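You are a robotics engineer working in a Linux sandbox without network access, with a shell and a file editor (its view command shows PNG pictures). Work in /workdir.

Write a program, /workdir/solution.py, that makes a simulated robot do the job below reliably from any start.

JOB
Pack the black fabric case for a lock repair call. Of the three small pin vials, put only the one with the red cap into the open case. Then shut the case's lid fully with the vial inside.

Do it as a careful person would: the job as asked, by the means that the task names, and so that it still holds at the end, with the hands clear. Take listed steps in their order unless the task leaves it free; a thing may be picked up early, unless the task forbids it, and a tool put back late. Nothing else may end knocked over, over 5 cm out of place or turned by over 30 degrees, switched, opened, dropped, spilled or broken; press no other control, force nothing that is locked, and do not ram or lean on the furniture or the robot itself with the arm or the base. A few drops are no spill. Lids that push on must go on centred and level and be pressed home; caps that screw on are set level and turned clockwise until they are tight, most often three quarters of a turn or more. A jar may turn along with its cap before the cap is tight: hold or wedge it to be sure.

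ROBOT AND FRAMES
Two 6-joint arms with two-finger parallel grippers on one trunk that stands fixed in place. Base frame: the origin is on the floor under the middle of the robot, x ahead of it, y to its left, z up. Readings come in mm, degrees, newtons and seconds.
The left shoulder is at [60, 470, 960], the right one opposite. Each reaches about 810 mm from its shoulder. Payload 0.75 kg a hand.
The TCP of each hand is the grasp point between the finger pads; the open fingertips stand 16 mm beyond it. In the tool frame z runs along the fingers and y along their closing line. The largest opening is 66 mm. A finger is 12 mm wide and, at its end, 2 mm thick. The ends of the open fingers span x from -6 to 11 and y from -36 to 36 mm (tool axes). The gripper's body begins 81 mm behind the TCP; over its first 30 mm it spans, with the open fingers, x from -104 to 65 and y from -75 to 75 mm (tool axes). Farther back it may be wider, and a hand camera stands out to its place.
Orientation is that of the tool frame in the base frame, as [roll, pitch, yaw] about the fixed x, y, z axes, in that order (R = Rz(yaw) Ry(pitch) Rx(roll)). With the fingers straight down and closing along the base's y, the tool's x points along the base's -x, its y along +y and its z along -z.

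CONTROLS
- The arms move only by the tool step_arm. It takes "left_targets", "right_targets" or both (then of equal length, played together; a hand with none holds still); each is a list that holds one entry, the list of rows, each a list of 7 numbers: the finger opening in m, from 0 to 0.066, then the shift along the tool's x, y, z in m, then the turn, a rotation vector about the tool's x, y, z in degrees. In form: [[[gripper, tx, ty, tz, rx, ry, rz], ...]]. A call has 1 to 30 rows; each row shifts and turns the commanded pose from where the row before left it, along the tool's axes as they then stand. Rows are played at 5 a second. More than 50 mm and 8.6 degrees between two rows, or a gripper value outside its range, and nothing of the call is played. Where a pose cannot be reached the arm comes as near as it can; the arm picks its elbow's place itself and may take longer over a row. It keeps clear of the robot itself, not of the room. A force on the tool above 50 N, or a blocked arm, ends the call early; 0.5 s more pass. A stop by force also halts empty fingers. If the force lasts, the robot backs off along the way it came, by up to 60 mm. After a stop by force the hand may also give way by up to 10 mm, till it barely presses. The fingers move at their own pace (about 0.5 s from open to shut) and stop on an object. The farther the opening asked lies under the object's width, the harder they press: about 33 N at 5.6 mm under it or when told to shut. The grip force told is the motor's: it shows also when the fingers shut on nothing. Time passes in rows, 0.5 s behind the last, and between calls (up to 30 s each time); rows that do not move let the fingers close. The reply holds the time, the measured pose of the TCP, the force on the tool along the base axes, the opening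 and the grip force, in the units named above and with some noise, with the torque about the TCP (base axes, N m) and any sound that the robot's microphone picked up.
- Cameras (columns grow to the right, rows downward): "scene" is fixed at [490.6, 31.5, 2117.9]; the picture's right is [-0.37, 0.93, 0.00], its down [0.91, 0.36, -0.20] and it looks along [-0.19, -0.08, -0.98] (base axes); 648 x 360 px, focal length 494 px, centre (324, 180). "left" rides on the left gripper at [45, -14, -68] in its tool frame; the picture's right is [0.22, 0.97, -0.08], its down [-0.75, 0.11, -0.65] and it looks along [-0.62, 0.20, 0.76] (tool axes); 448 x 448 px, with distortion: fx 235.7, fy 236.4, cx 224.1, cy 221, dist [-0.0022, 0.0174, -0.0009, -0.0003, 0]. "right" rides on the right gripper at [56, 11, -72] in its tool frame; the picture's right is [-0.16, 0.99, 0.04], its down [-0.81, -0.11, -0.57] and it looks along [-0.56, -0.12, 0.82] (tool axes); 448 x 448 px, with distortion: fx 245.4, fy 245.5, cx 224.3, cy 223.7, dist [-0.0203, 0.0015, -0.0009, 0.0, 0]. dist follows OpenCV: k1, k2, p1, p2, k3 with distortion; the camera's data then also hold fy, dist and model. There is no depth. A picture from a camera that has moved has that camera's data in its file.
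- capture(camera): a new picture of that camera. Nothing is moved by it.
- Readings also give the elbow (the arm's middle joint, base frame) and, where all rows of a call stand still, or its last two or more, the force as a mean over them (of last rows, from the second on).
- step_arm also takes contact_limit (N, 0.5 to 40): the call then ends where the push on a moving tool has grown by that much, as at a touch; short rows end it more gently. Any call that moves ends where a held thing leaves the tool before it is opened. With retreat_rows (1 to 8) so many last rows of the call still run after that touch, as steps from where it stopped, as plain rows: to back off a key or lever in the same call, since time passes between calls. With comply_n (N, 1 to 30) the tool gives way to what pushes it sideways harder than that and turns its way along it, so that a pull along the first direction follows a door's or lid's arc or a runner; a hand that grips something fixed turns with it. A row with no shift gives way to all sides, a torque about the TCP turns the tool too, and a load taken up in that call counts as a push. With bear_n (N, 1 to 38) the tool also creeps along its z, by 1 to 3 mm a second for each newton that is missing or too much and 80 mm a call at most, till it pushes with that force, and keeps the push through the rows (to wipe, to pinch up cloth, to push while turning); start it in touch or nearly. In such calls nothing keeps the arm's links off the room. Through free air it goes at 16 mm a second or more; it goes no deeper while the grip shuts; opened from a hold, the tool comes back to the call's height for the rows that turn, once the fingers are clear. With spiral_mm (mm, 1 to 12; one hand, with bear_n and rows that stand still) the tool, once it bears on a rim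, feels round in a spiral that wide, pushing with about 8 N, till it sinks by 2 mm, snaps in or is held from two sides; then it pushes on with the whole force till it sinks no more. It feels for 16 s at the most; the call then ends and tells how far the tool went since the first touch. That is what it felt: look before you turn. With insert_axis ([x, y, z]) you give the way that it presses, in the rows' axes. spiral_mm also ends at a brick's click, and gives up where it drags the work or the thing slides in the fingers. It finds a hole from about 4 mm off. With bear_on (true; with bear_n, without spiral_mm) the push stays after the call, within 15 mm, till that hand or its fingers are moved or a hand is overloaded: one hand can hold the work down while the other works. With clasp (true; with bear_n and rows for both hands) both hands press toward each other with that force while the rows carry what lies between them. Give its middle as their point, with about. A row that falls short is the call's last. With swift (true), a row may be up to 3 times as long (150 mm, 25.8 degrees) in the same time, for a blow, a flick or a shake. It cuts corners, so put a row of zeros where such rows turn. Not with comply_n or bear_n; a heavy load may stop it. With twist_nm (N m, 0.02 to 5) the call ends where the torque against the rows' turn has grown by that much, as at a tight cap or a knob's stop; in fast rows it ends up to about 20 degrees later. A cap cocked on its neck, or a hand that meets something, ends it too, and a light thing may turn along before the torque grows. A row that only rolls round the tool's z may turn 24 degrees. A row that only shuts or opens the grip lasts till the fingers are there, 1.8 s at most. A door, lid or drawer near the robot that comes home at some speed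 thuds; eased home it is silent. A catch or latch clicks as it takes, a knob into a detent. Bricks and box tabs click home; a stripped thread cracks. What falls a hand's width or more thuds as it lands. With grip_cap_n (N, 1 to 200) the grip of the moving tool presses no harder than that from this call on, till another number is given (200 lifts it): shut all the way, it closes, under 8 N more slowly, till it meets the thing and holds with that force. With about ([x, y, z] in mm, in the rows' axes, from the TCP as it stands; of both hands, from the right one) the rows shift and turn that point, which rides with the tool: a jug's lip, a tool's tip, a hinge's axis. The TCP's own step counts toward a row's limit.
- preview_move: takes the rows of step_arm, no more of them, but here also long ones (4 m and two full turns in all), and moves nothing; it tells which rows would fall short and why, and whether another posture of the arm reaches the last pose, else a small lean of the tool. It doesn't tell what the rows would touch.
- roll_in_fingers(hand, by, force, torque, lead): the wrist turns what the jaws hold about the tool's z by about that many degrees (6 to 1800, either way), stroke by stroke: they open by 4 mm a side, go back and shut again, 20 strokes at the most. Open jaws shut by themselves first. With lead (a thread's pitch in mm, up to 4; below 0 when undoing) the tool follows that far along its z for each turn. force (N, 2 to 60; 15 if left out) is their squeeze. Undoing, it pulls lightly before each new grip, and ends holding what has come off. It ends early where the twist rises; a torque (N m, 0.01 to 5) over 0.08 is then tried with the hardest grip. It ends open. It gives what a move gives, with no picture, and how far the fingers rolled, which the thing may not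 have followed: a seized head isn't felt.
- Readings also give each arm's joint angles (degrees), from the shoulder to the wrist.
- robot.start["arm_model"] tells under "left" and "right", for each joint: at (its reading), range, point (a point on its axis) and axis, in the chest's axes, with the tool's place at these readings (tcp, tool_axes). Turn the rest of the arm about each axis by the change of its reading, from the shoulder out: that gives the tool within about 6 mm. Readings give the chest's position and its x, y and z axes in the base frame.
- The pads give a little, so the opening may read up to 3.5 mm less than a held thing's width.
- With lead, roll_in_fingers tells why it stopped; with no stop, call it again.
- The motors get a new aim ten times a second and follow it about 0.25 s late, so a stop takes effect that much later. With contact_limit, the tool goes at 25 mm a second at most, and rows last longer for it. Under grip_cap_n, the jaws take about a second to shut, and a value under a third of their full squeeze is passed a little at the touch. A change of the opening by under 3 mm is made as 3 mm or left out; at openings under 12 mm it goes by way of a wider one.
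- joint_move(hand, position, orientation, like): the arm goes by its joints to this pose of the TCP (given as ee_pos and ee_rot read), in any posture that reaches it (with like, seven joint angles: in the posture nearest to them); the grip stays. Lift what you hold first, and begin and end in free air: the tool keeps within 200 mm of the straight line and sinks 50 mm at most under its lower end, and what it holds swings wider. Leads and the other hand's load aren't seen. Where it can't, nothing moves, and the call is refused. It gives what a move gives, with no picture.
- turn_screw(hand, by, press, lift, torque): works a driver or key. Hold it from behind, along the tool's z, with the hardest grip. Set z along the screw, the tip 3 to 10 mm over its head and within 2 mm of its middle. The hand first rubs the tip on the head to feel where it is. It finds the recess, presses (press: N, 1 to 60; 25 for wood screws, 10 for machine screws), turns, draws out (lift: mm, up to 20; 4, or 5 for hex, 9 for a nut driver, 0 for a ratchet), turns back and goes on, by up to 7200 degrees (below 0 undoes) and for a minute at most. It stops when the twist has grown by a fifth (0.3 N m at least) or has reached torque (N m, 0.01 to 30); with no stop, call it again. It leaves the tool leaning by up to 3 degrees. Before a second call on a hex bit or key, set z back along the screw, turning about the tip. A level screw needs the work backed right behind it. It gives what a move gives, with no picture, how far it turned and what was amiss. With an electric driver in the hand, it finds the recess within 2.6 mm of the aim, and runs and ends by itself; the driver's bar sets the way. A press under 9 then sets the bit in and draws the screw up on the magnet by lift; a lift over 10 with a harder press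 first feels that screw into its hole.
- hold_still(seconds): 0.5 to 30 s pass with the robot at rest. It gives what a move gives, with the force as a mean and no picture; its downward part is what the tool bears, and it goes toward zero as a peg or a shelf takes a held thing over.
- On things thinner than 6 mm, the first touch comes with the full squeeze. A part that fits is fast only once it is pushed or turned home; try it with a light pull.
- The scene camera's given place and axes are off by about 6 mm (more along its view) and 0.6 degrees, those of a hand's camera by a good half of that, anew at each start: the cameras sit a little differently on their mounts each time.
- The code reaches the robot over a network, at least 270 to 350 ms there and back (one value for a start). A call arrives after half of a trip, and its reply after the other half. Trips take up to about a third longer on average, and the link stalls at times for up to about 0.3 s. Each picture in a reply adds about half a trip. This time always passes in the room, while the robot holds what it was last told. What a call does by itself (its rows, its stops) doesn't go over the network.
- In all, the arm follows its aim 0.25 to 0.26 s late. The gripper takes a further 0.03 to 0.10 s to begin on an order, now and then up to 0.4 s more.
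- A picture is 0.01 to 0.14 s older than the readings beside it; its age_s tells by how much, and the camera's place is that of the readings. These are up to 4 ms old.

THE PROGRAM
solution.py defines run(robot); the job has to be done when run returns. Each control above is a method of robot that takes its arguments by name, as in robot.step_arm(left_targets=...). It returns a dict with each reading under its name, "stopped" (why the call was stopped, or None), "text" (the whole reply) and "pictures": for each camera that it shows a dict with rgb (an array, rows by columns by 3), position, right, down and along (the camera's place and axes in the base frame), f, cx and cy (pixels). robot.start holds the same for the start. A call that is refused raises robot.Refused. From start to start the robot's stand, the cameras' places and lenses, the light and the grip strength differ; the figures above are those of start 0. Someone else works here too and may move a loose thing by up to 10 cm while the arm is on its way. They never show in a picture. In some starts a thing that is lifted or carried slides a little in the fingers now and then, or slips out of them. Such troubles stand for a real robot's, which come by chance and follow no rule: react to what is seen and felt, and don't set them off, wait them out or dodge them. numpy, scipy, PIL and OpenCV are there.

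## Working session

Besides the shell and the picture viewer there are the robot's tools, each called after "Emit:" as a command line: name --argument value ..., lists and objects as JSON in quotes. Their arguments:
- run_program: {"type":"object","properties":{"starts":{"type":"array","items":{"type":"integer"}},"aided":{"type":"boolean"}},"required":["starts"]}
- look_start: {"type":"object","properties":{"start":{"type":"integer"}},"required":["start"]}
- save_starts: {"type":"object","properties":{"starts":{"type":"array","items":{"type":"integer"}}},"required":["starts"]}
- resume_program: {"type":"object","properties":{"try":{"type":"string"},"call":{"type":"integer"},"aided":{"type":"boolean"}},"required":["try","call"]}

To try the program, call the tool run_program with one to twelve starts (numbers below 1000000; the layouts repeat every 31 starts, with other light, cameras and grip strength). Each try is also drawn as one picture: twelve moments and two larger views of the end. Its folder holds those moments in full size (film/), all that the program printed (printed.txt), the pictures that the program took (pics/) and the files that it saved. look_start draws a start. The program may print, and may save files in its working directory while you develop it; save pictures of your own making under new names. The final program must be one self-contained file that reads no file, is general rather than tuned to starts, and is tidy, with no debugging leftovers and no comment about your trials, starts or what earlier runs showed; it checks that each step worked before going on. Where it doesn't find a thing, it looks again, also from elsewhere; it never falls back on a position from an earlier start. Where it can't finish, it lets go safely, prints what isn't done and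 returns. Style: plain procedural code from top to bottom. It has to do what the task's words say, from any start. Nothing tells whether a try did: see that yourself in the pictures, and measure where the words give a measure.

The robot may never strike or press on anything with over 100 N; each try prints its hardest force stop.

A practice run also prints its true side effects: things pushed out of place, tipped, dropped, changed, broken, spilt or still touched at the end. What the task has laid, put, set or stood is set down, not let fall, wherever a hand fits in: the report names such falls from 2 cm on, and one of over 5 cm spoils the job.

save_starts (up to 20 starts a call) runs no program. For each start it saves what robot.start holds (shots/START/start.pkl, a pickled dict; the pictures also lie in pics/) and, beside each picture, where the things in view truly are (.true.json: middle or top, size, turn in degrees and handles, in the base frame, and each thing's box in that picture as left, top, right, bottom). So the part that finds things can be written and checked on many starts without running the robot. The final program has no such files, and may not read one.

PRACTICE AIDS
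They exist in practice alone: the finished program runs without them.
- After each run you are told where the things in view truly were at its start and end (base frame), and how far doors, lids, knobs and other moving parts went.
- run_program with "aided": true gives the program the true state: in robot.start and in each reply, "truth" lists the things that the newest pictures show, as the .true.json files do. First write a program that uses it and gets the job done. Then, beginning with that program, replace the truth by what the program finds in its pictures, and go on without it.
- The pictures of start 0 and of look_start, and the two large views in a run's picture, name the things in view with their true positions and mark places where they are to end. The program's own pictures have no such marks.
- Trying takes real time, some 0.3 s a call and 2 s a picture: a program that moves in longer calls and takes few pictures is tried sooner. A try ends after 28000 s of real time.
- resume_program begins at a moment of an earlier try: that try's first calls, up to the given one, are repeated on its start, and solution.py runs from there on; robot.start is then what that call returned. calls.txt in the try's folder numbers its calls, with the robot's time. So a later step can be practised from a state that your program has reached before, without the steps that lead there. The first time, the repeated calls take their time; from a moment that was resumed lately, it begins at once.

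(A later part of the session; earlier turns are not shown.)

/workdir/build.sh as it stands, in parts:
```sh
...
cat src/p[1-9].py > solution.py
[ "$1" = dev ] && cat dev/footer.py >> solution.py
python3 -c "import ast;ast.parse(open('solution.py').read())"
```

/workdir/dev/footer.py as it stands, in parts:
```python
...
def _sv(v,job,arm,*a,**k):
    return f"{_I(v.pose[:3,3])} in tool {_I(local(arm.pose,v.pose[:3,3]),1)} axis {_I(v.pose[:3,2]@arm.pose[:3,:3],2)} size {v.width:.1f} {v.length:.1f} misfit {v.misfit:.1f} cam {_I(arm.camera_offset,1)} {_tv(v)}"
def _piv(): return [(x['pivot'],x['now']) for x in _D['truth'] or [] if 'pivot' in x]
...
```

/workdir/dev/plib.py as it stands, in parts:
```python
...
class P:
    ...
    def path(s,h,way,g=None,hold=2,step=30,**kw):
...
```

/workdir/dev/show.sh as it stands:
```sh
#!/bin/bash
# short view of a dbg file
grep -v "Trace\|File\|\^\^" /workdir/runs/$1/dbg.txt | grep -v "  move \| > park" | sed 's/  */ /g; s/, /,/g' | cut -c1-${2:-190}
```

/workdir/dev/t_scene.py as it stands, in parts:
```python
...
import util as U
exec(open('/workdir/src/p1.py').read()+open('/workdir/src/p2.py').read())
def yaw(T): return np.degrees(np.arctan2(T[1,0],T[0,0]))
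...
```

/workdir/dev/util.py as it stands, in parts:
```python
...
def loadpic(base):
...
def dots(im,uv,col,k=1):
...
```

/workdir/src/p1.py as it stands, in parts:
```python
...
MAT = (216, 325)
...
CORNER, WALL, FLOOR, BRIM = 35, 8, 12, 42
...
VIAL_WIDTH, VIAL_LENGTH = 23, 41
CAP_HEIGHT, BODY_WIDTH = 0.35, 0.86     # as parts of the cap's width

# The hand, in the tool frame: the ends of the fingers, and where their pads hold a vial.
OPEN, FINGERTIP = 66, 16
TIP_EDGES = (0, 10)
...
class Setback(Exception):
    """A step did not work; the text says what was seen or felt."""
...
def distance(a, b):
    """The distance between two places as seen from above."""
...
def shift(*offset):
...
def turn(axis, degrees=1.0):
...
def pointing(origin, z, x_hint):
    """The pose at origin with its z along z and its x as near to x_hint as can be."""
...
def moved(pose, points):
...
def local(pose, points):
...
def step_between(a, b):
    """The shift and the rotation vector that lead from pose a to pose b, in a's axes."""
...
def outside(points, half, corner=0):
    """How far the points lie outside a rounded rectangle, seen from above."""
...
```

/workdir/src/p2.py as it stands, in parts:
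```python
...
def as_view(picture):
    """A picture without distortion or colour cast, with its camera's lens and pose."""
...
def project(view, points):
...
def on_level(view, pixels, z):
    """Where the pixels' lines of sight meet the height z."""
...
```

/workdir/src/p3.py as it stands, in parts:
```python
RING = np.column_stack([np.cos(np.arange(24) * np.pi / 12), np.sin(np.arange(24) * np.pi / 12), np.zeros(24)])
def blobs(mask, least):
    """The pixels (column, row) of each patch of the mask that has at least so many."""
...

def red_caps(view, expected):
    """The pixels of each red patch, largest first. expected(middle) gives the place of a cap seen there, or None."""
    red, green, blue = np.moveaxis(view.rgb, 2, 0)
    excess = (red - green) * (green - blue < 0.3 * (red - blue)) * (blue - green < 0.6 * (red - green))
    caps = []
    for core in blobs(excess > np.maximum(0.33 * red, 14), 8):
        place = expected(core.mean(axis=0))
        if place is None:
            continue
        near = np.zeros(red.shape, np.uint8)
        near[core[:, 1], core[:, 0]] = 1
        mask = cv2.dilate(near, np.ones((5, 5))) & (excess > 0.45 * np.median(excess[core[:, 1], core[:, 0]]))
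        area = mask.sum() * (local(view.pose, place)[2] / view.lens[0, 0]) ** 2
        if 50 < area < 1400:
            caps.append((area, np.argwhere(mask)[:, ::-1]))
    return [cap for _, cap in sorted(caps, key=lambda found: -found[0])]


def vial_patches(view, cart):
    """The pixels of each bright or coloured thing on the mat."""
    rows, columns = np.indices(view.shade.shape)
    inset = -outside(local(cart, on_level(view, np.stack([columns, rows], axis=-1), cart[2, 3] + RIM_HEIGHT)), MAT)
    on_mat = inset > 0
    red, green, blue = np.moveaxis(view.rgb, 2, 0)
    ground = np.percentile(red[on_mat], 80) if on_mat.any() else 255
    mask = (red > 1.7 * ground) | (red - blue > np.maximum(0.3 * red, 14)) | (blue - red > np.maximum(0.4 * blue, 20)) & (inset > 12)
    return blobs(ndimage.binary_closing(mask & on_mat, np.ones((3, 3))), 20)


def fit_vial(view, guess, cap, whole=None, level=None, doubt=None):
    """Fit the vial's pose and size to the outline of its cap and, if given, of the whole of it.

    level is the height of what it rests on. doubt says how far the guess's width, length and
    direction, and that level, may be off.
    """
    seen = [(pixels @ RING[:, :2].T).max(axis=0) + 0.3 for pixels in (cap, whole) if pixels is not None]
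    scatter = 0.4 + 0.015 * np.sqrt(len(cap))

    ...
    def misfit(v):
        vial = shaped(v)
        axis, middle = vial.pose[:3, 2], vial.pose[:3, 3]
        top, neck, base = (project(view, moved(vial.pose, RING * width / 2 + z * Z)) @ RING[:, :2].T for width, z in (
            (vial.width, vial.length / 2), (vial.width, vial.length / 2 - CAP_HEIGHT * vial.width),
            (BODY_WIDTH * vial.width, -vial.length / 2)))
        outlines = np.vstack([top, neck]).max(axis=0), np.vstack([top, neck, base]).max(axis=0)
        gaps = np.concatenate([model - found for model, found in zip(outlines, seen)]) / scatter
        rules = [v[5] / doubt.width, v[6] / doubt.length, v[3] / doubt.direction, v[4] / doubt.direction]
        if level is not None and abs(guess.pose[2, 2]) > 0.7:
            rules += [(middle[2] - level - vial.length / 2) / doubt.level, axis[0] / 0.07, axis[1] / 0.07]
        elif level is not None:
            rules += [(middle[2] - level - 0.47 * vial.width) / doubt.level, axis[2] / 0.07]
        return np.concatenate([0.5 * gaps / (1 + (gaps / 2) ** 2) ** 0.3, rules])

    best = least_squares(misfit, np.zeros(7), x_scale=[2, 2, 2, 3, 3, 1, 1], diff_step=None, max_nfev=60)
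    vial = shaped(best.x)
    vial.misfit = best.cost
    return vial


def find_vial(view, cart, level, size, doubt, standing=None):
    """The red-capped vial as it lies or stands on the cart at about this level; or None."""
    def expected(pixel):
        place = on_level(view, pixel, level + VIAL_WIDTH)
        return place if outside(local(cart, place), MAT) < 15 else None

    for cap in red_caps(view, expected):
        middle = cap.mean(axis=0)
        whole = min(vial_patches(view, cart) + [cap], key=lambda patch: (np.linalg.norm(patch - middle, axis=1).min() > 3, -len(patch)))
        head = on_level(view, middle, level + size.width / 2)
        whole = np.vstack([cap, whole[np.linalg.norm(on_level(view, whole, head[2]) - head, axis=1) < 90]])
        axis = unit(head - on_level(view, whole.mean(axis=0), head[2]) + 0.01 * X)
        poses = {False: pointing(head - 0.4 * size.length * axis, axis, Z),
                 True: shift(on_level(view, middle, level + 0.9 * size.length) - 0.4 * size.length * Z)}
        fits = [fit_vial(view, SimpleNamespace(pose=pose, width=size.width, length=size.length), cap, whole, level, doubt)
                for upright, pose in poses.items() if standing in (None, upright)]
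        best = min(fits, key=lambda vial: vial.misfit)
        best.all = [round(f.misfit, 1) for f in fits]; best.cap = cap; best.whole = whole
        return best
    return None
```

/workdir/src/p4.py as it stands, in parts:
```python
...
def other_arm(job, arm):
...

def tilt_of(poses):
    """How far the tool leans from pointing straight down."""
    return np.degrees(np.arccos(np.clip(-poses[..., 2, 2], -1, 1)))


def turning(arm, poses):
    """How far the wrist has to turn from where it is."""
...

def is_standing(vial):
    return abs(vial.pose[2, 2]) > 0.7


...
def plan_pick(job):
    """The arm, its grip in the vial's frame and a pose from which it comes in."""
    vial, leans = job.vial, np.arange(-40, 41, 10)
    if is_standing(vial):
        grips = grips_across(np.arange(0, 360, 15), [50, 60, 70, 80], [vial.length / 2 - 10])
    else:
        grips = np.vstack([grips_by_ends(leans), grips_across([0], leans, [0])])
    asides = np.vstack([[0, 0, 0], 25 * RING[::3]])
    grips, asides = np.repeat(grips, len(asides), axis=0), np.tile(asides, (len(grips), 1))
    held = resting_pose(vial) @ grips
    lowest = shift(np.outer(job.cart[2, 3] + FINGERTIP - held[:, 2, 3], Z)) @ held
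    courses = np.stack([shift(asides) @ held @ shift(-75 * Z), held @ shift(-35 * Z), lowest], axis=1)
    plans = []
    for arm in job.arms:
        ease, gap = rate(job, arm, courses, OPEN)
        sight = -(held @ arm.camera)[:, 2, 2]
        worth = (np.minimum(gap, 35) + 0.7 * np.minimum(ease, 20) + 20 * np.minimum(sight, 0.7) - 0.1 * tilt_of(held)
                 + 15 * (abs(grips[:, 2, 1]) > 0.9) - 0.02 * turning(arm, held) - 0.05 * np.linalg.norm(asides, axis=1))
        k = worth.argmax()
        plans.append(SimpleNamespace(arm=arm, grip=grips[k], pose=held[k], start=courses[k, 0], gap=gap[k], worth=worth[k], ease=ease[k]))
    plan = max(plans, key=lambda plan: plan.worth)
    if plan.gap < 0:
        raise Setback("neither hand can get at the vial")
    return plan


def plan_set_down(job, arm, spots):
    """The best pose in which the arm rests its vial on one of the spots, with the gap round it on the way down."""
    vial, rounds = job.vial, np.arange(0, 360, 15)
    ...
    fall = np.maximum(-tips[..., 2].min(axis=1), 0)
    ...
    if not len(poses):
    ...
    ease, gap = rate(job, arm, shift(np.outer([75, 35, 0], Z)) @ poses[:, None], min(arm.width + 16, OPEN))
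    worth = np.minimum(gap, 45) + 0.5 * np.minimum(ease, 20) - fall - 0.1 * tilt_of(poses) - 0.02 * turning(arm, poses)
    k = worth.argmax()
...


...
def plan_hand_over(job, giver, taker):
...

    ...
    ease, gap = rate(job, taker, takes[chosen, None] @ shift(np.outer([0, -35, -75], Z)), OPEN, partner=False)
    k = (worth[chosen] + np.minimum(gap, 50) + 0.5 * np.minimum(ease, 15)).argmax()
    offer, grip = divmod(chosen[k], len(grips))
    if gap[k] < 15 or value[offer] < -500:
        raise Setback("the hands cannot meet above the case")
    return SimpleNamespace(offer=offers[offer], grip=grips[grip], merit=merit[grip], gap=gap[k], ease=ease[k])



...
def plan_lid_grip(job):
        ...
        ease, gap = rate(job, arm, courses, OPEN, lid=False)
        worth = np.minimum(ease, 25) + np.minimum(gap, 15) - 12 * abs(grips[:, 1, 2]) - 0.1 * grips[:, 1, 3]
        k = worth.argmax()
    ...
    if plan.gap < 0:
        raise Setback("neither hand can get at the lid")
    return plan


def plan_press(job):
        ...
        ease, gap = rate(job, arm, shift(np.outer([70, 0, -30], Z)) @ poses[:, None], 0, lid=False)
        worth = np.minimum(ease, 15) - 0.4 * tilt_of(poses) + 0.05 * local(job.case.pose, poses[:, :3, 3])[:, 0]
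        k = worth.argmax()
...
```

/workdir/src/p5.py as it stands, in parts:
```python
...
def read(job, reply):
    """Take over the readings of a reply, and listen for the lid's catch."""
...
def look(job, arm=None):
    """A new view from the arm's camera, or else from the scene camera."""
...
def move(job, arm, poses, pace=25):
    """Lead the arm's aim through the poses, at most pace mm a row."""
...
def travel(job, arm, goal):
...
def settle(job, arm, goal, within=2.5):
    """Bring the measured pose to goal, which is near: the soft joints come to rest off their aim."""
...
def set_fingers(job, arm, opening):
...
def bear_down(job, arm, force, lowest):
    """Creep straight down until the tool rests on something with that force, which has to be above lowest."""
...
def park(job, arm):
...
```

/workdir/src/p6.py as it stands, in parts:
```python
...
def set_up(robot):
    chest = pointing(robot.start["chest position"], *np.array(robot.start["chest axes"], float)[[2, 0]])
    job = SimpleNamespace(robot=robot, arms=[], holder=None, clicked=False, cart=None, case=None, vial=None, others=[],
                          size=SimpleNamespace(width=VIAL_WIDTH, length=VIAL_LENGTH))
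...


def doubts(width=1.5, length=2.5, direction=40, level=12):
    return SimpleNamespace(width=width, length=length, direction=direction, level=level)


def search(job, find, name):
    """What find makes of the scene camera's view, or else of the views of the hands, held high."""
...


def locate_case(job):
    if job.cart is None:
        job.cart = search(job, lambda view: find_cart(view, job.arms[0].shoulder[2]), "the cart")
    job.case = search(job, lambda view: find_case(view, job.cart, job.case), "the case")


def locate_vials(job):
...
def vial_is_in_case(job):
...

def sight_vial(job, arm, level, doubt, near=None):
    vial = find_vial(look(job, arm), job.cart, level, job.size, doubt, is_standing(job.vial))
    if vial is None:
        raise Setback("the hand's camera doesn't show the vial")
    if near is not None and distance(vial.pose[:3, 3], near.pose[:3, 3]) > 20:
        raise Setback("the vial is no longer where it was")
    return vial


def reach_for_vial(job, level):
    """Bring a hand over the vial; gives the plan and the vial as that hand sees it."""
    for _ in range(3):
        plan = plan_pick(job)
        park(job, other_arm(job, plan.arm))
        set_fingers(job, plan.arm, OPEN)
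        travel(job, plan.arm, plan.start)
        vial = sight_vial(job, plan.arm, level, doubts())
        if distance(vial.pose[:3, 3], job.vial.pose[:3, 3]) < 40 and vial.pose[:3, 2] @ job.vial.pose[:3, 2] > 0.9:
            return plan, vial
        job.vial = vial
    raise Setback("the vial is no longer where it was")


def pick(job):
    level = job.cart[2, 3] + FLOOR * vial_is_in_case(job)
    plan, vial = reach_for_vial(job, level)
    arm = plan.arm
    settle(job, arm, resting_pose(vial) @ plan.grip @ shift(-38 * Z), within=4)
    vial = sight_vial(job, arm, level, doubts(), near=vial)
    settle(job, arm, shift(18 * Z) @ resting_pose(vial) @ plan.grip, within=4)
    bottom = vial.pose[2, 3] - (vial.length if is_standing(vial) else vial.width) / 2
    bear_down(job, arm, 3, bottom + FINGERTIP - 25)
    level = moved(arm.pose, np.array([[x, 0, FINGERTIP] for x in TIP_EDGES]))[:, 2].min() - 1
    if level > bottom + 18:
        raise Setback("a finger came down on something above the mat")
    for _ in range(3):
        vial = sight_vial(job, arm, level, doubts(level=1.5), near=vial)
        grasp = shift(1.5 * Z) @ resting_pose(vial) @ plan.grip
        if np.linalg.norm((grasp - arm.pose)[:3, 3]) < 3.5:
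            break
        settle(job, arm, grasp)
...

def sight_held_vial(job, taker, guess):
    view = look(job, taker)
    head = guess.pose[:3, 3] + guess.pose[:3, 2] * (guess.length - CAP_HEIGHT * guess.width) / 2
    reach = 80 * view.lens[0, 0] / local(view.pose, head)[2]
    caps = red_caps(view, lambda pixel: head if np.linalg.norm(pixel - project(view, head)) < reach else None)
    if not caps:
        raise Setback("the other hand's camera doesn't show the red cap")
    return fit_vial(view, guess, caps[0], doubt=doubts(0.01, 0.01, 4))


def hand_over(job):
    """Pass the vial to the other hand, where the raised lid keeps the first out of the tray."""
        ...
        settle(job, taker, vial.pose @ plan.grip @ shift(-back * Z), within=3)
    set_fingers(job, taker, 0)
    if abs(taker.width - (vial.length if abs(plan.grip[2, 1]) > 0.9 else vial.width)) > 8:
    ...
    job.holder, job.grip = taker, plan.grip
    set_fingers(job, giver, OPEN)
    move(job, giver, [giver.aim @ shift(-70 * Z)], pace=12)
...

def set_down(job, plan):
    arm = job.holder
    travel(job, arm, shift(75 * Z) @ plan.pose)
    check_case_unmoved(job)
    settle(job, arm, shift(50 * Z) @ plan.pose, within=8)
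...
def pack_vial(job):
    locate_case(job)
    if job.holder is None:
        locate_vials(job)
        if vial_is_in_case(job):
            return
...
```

```bash
cd /workdir; python3 - <<'E'
def sub(f,a,b,n=1):
    s=open(f).read(); assert a in s,(f,a); open(f,'w').write(s.replace(a,b,n))
def between(f,a,b,new):
    s=open(f).read(); i=s.index(a); j=s.index(b,i) if b else len(s); open(f,'w').write(s[:i]+new+s[j:])
sub('src/p1.py',"CAP_HEIGHT, BODY_WIDTH = 0.35, 0.86     # as parts of the cap's width\n","""CAP_HEIGHT, BODY_WIDTH = 0.35, 0.86     # as parts of the cap's width
BASE_LENGTH = 0.3                       # the brass-coloured end below the label, as a part of the length
RED, BRASS = (-0.6, 0.34), (0.42, 0.95)  # hues: 0 is red and 1 is yellow
""")
between('src/p3.py','def red_caps','def vial_patches','''def vial_ends(view, hues, expected):
    """The pixels of each patch of these hues that is of a vial's size, largest first.

    expected(pixel) gives the place of a vial that is seen there, or None where there can be none.
    """
    red, green, blue = np.moveaxis(view.rgb, 2, 0)
    excess = red - np.minimum(green, blue)
    excess *= (green - blue > hues[0] * excess) & (green - blue < hues[1] * excess)
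    found = []
    for core in blobs(excess > np.maximum(0.33 * red, 14), 8):
        place = expected(core.mean(axis=0))
        if place is None:
            continue
        near = np.zeros(red.shape, np.uint8)
        near[core[:, 1], core[:, 0]] = 1
        mask = cv2.dilate(near, np.ones((5, 5))) & (excess > 0.45 * np.median(excess[core[:, 1], core[:, 0]]))
        if 40 < mask.sum() * (local(view.pose, place)[2] / view.lens[0, 0]) ** 2 < 1400:
            found.append(np.argwhere(mask)[:, ::-1])
    return sorted(found, key=len, reverse=True)


''')
between('src/p3.py','def fit_vial','        rules = [v[5]','''def fit_vial(view, guess, parts, doubt, level=None):
    """Fit the vial's pose and size to the outlines of its parts: the pixels of "cap", "base" or "whole".

    level is the height of what it rests on. doubt says how far the guess's width, length and
    direction, and that level, may be off.
    """
    extents = {name: (pixels @ RING[:, :2].T).max(axis=0) + 0.3 for name, pixels in parts.items()}
    scatter = 0.4 + 0.015 * np.sqrt(min(map(len, parts.values())))

    def shaped(v):
        return SimpleNamespace(pose=guess.pose @ shift(v[:3]) @ turn([v[3], v[4], 0]), width=guess.width + v[5], length=guess.length + v[6])

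    def misfit(v):
        vial = shaped(v)
        axis, middle = vial.pose[:3, 2], vial.pose[:3, 3]
        rings = np.array([project(view, moved(vial.pose, RING * width * vial.width / 2 + z * Z)) @ RING[:, :2].T for width, z in (
            (1, vial.length / 2), (1, vial.length / 2 - CAP_HEIGHT * vial.width),
            (BODY_WIDTH, (BASE_LENGTH - 0.5) * vial.length), (BODY_WIDTH, -vial.length / 2))])
        model = dict(cap=rings[:2], base=rings[2:], whole=rings)
        gaps = np.concatenate([model[name].max(axis=(0, 1)) - extent for name, extent in extents.items()]) / scatter
''')
sub('src/p3.py','x_scale=[2, 2, 2, 3, 3, 1, 1], diff_step=None,','x_scale=[2, 2, 2, 3, 3, 1, 1],')
sub('src/p3.py','place = on_level(view, pixel, level + VIAL_WIDTH)','place = on_level(view, pixel, level + (0.9 * size.length if standing else size.width / 2))')
sub('src/p3.py','return place if outside(local(cart, place), MAT) < 15 else None','return place if outside(local(cart, place), MAT) < 25 else None')
sub('src/p3.py','in red_caps(view, expected)','in vial_ends(view, RED, expected)')
between('src/p3.py','        fits = [fit_vial',None,'''        fits = [fit_vial(view, SimpleNamespace(pose=pose, width=size.width, length=size.length), dict(cap=cap, whole=whole), doubt, level)
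                for upright, pose in poses.items() if standing in (None, upright)]
        return min(fits, key=lambda vial: vial.misfit)
    return None


def find_held_vial(view, guess):
    """The vial in the other hand, near guess, from as much of its cap and base as the fingers leave in sight; or None."""
    middle = guess.pose[:3, 3]
    scale = view.lens[0, 0] / local(view.pose, middle)[2]
    caps, bases = (vial_ends(view, hues, lambda pixel: middle if np.linalg.norm(pixel - project(view, middle)) < 90 * scale else None)[:3]
                   for hues in (RED, BRASS))
    exact = doubts(width=0.01, length=0.01, direction=4)
    choices = [dict(cap=cap, base=base) for cap in caps for base in bases] + [dict(cap=cap) for cap in caps] + [dict(base=base) for base in bases]
    best, least = None, 60
    for parts in choices:
        vial = fit_vial(view, guess, parts, exact)
        cost = vial.misfit + 20 * (2 - len(parts)) + (np.linalg.norm(vial.pose[:3, 3] - middle) / 15) ** 2
        if DEBUG: print('   ', list(parts), local(view.pose, vial.pose[:3, 3]).round(1), step_between(guess.pose, vial.pose)[1].round(), round(vial.misfit, 1), round(cost, 1))
        if cost < least:
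            best, least = vial, cost
            vial.parts = parts
    return best

DEBUG = False
''')
between('src/p6.py','def doubts','def search','')
sub('src/p3.py','def fit_vial','''def doubts(width=1.5, length=2.5, direction=40, level=12):
    return SimpleNamespace(width=width, length=length, direction=direction, level=level)


def fit_vial''')
between('src/p6.py','def sight_held_vial','def hand_over','''def sight_held_vial(job, taker, guess):
    vial = find_held_vial(look(job, taker), guess)
    if vial is None:
        raise Setback("the other hand's camera doesn't show the vial")
    return vial


''')
sub('src/p6.py','''        sight_held''' if 0 else "    locate_case(job)\n    if job.holder is None:\n        locate_vials(job)","    if job.holder is None:\n        locate_case(job)\n        locate_vials(job)")
between('src/p6.py','def sight_vial','def sight_held_vial','''def sight_vial(job, arm, level, doubt, near=None):
    vial = find_vial(look(job, arm), job.cart, level, job.size, doubt, is_standing(job.vial))
    if vial is None:
        raise Setback("the hand's camera doesn't show the vial")
    if near is not None and not lies_like(vial, near, 20):
        raise Setback("the vial is no longer where it was")
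    return vial


def lies_like(vial, other, within):
    return distance(vial.pose[:3, 3], other.pose[:3, 3]) < within and vial.pose[:3, 2] @ other.pose[:3, 2] > 0.9


def reach_for_vial(job, level):
    """Bring a hand over the vial; gives the plan and the vial as that hand sees it."""
    for _ in range(3):
        plan = plan_pick(job)
        park(job, other_arm(job, plan.arm))
        set_fingers(job, plan.arm, OPEN)
        travel(job, plan.arm, plan.start)
        vial = sight_vial(job, plan.arm, level, doubts())
        if lies_like(vial, job.vial, 40):
            return plan, vial
        job.vial = vial
    raise Setback("the vial is no longer where it was")


def pick(job):
    level = job.cart[2, 3] + FLOOR * vial_is_in_case(job)
    plan, vial = reach_for_vial(job, level)
    arm, to_grasp = plan.arm, shift(-job.vial.pose[:3, 3]) @ plan.pose
    settle(job, arm, shift(vial.pose[:3, 3]) @ to_grasp @ shift(-38 * Z), within=4)
    vial = sight_vial(job, arm, level, doubts(), near=vial)
    settle(job, arm, shift(vial.pose[:3, 3] + 20 * Z) @ to_grasp, within=5)
    bottom = vial.pose[2, 3] - (vial.length if is_standing(vial) else vial.width) / 2
    bear_down(job, arm, 3, bottom + FINGERTIP - 25)
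    level = moved(arm.pose, np.array([[x, 0, FINGERTIP] for x in TIP_EDGES]))[:, 2].min() - 1
    if level > bottom + 18:
        raise Setback("a finger came down on something above the mat")
    for _ in range(3):
        vial = sight_vial(job, arm, level, doubts(level=1.5), near=vial)
        grasp = shift(vial.pose[:3, 3] + 1.5 * Z) @ to_grasp
        if np.linalg.norm((grasp - arm.pose)[:3, 3]) < 3.5:
            break
        settle(job, arm, grasp)
    close_on_vial(job, arm, vial, plan.grip)
    job.vial = job.size = vial
    move(job, arm, [shift(15 * Z) @ arm.aim, shift((plan.start - plan.pose)[:3, 3]) @ arm.aim], pace=12)


''')
sub('src/p6.py','def reach_for_vial','''def close_on_vial(job, arm, vial, grip):
    set_fingers(job, arm, 0)
    if abs(arm.width - (vial.length if is_by_ends(grip) else BODY_WIDTH * vial.width)) > 8:
        raise Setback(f"the {arm.side} hand missed the vial")
    job.holder, job.grip = arm, grip


def reach_for_vial''')
between('src/p6.py','    set_fingers(job, taker, 0)','    set_fingers(job, giver, OPEN)','    close_on_vial(job, taker, vial, plan.grip)\n')
sub('src/p4.py','def is_standing','''def is_by_ends(grips):
    return abs(grips[..., 2, 1]) > 0.9


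def is_standing''')
sub('src/p4.py','def tilt_of','''def comfort(ease):
    return 0.8 * np.minimum(ease, 10) + 0.5 * np.minimum(ease, 22)


def staleness(job, poses):
    """How much the poses are like those that have been tried before, so that a new try goes another way."""
    likeness = 0
    for tried in job.tried:
        apart = np.sum((poses - tried)[..., :3, :] ** 2 / [0.3, 0.3, 0.3, 1600], axis=(-1, -2))
        likeness += np.exp(-apart)
    return 8 * likeness


def tilt_of''')
sub('src/p4.py','''        worth = (np.minimum(gap, 35) + 0.7 * np.minimum(ease, 20) + 20 * np.minimum(sight, 0.7) - 0.1 * tilt_of(held)
                 + 15 * (abs(grips[:, 2, 1]) > 0.9) - 0.02''','''        worth = (np.minimum(gap, 35) + comfort(ease) + 30 * np.minimum(sight, 0.7) - 0.1 * tilt_of(held) - staleness(job, held)
                 + 15 * is_by_ends(grips) - 0.02''')
sub('src/p4.py','''        raise Setback("neither hand can get at the vial")
''','''        raise Setback("neither hand can get at the vial")
    job.tried.append(plan.pose)
''')
sub('src/p4.py','worth = np.minimum(gap, 45) + 0.5 * np.minimum(ease, 20) - fall - 0.1 * tilt_of(poses) - 0.02 * turning(arm, poses)','worth = np.minimum(gap, 45) + comfort(ease) - fall - 0.1 * tilt_of(poses) - 0.02 * turning(arm, poses) - staleness(job, poses)')
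sub('src/p6.py','''    arm = job.holder
    travel(job, arm, shift(75''','''    arm = job.holder
    job.tried.append(plan.pose)
    travel(job, arm, shift(75''')
sub('src/p4.py','k = (worth[chosen] + np.minimum(gap, 50) + 0.5 * np.minimum(ease, 15)).argmax()','k = (worth[chosen] + np.minimum(gap, 50) + comfort(ease) - staleness(job, takes[chosen])).argmax()')
sub('src/p4.py','''        raise Setback("the hands cannot meet above the case")
''','''        raise Setback("the hands cannot meet above the case")
    job.tried.append(takes[chosen[k]])
''')
sub('src/p4.py','worth = np.minimum(ease, 25) + np.minimum(gap, 15) - 12 * abs(grips[:, 1, 2]) - 0.1 * grips[:, 1, 3]','worth = comfort(ease) + np.minimum(gap, 15) - 8 * abs(grips[:, 1, 2]) - 0.07 * grips[:, 1, 3] - staleness(job, starts)')
sub('src/p4.py','''        raise Setback("neither hand can get at the lid")
''','''        raise Setback("neither hand can get at the lid")
    job.tried.append(plan.start)
''')
sub('src/p4.py','worth = np.minimum(ease, 15) - 0.4 * tilt_of(poses)','worth = comfort(ease) - 0.3 * tilt_of(poses)')
sub('src/p6.py','vial=None, others=[],','vial=None, others=[], tried=[],')
sub('dev/footer.py',"misfit {v.misfit:.1f} cam","misfit {v.misfit:.1f} {list(getattr(v,'parts',''))} cam")
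E
cat > dev/t_held.py <<'E'
import sys,glob,time,re,ast; sys.path.insert(0,'/workdir/dev')
import util as U
exec(''.join(open(f'/workdir/src/p{i}.py').read() for i in (1,2,3)))
DEBUG=True; ims=[]
def test(f,pos,axis_tool,w,l,fr=0.3):
    global BASE_LENGTH; BASE_LENGTH=fr
    v=as_view(U.loadpic(f)); S=pickle.load(open('/workdir/shots/'+f.split('start')[1].split('/')[0]+'/start.pkl','rb')); h='right'
    T=shift(S[h+'_ee_pos']); T[:3,:3]=Rotation.from_euler('xyz',S[h+'_ee_rot'],degrees=True).as_matrix()
    v.pose=np.linalg.inv(T)@as_view(S['pictures'][h]).pose
    g=SimpleNamespace(pose=pointing(pos,np.array(axis_tool,float),Y),width=w,length=l); print(f); r=find_held_vial(v,g)
    im=np.clip(255*(v.rgb/255)**.6,0,255).astype(np.uint8)[:,:,::-1].copy()
    if r:
        print('  ->',r.pose[:3,3].round(1))
        for p in r.parts.values():
            m=np.zeros((448,448),np.uint8); m[p[:,1],p[:,0]]=1; im[(m>0)&(cv2.erode(m,np.ones((3,3)))==0)]=(255,0,0)
        for ww,z in ((1,l/2),(1,l/2-CAP_HEIGHT*w),(BODY_WIDTH,(fr-.5)*l),(BODY_WIDTH,-l/2)): U.dots(im,project(v,moved(r.pose,RING*ww*w/2+z*Z)),(0,255,0))
    ims.append(cv2.resize(im[:300,100:380],None,fx=1.3,fy=1.3))
import pickle
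for n,z in (('032',81),('034',46),('037',21),('039',6)): test(f'/workdir/runs/007_start0/pics/{n}_right',[4,0,z],[-1,0,0],20.7,38.8)
for n,z in (('029',91),('031',56),('034',26),('036',6)): test(f'/workdir/runs/011_start14/pics/{n}_right',[4,0,z],[-1,0,0],24,44)
test('/workdir/runs/011_start3/pics/042_right',[-3,0,91],[-1,0,0],23,40.6); ims.append(ims[0]*0)
cv2.imwrite('/workdir/z.png',np.vstack([np.hstack(ims[i:i+5]) for i in (0,5)]))
E
python3 dev/t_held.py; dev/show.sh 011_start14 | grep sight
```

```text
/workdir/runs/007_start0/pics/032_right
    ['cap', 'base'] [ 38.5 -48.5 142.3] [ 2. -1.  0.] 8.5 15.0
    ['cap'] [ 38.6 -49.1 143.2] [-3. -1.  0.] 4.6 31.1
    ['base'] [ 37.7 -47.  139.2] [ 1. -1.  0.] 1.5 28.1
  -> [11.4 37.2 75. ]
/workdir/runs/007_start0/pics/034_right
    ['cap', 'base'] [  4.9 -22.3 136.8] [ 2. -1.  0.] 11.6 12.1
    ['cap'] [  4.5 -23.4 136.8] [-6.  1.  0.] 6.3 26.7
    ['base'] [  4.9 -21.2 133.6] [1. 0. 0.] 1.6 21.8
  -> [-1.4  1.7 54.5]
/workdir/runs/007_start0/pics/037_right
    ['cap', 'base'] [  0.6  -6.5 117.5] [ 2. -1.  0.] 16.9 17.5
    ['cap'] [  0.2  -7.2 121.2] [-5.  1.  0.] 9.6 30.5
    ['base'] [  0.6  -5.7 114.3] [ 1. -0.  0.] 3.1 23.4
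  -> [-2.9 -2.  29.5]
/workdir/runs/007_start0/pics/039_right
    ['cap', 'base'] [ 0.9  4.1 97.6] [ 3. -2.  0.] 19.1 19.2
    ['cap'] [  0.3   3.6 101.6] [-5.  1.  0.] 11.6 31.9
    ['base'] [ 1.4  4.4 95.6] [2. 1. 0.] 2.7 22.8
  -> [-0.4 -0.5  7. ]
/workdir/runs/011_start14/pics/029_right
    ['cap', 'base'] [ 27.7 -65.8 150.6] [ 9. -3.  0.] 35.3 38.5
    ['cap'] [ 25.5 -65.3 144.3] [-1. -2.  0.] 6.4 29.7
    ['base'] [ 24.8 -52.9 131.4] [5. 2. 0.] 3.9 29.1
  -> [13.3 24.2 68.9]
/workdir/runs/011_start14/pics/031_right
    ['cap', 'base'] [  1.7 -32.3 126.6] [17. -2.  0.] 38.8 38.9
    ['cap'] [  2.  -39.5 135.8] [-3. -1.  0.] 8.6 28.8
    ['base'] [  2.8 -28.1 119.9] [4. 3. 0.] 4.9 25.6
  -> [ 4.3  1.4 43.7]
/workdir/runs/011_start14/pics/034_right
    ['cap', 'base'] [  4.5 -15.2 103.2] [16. -1.  0.] 44.6 44.7
    ['cap'] [  5.1 -22.4 115.7] [-3. -1.  0.] 12.5 33.1
    ['base'] [  5.5 -12.1  98.4] [4. 3. 0.] 4.6 25.1
  -> [ 3.9  5.3 17.1]
/workdir/runs/011_start14/pics/036_right
    ['cap', 'base'] [ 3.7 -2.7 89.5] [12.  0.  0.] 52.1 52.2
    ['cap'] [  4.5  -8.4 114.5] [-5.  0.  0.] 16.5 39.3
    ['base'] [ 4.2 -1.1 85.9] [4. 3. 0.] 5.2 25.5
  -> [2.8 4.6 0.5]
/workdir/runs/011_start3/pics/042_right
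    ['base'] [-10.3 -56.1 147.5] [5. 2. 0.] 3.9 24.4
  -> [ 0.4 -6.  83.3]
 8 12.8 sight_vial [519,190,969] in tool [-6.5,-19.5,72.2] axis [-0.05,1.0,0.01] size 23.1 42.9 misfit 6.0 cam [1.7,0.6,-0.4] true [524.0,191.0,965.0] [25.0,44.0] tilt 90
 10 15.5 sight_vial [520,190,967] in tool [3.6,-0.2,45.0] axis [-0.03,1.0,-0.04] size 22.7 42.9 misfit 8.9 cam [1.5,0.6,-0.3] true [524.0,191.0,965.0] [25.0,44.0] tilt 90
 15 25.2 sight_vial [522,192,964] in tool [4.0,2.4,6.8] axis [0.01,1.0,-0.06] size 22.9 42.9 misfit 11.2 cam [1.5,1.4,1.1] true [524.0,191.0,965.0] [25.0,44.0] tilt 90
 23 49.0 sight_held_vial [487,-7,1242] in tool [13.9,22.6,85.4] axis [-0.97,-0.03,0.24] size 22.9 42.9 misfit 11.8 cam [-0.5,-1.5,0.6] true [478.0,5.0,1228.0] [25.0,44.0] tilt 119
 25 51.6 sight_held_vial [485,-7,1239] in tool [5.3,-4.3,54.7] axis [-0.97,0.0,0.26] size 22.9 42.9 misfit 14.8 cam [2.4,-3.0,-5.5] true [478.0,5.0,1228.0] [25.0,44.0] tilt 119
 27 54.1 sight_held_vial [485,-7,1238] in tool [4.5,0.0,25.3] axis [-0.96,0.0,0.28] size 22.9 42.9 misfit 18.9 cam [2.3,-3.0,-5.4] true [478.0,5.0,1228.0] [25.0,44.0] tilt 119
 29 56.3 sight_held_vial [491,9,1234] in tool [-8.1,-0.7,18.7] axis [-0.96,0.01,0.29] size 22.9 42.9 misfit 23.6 cam [0.0,-2.2,-1.8] true [478.0,5.0,1228.0] [25.0,44.0] tilt 119
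 59 129.7 sight_lid fit 1.48 [3.4,2.1,1.2,1.6,-0.1,1.1] cam [1.7,0.6,-0.7] [([557.0,-8.0,996.0],104.2)]
 63 136.3 sight_lid fit 1.60 [1.1,-0.2,-1.7,-0.2,-0.1,0.2] cam [1.8,0.6,-0.5] [([557.0,-8.0,996.0],104.4)]
```

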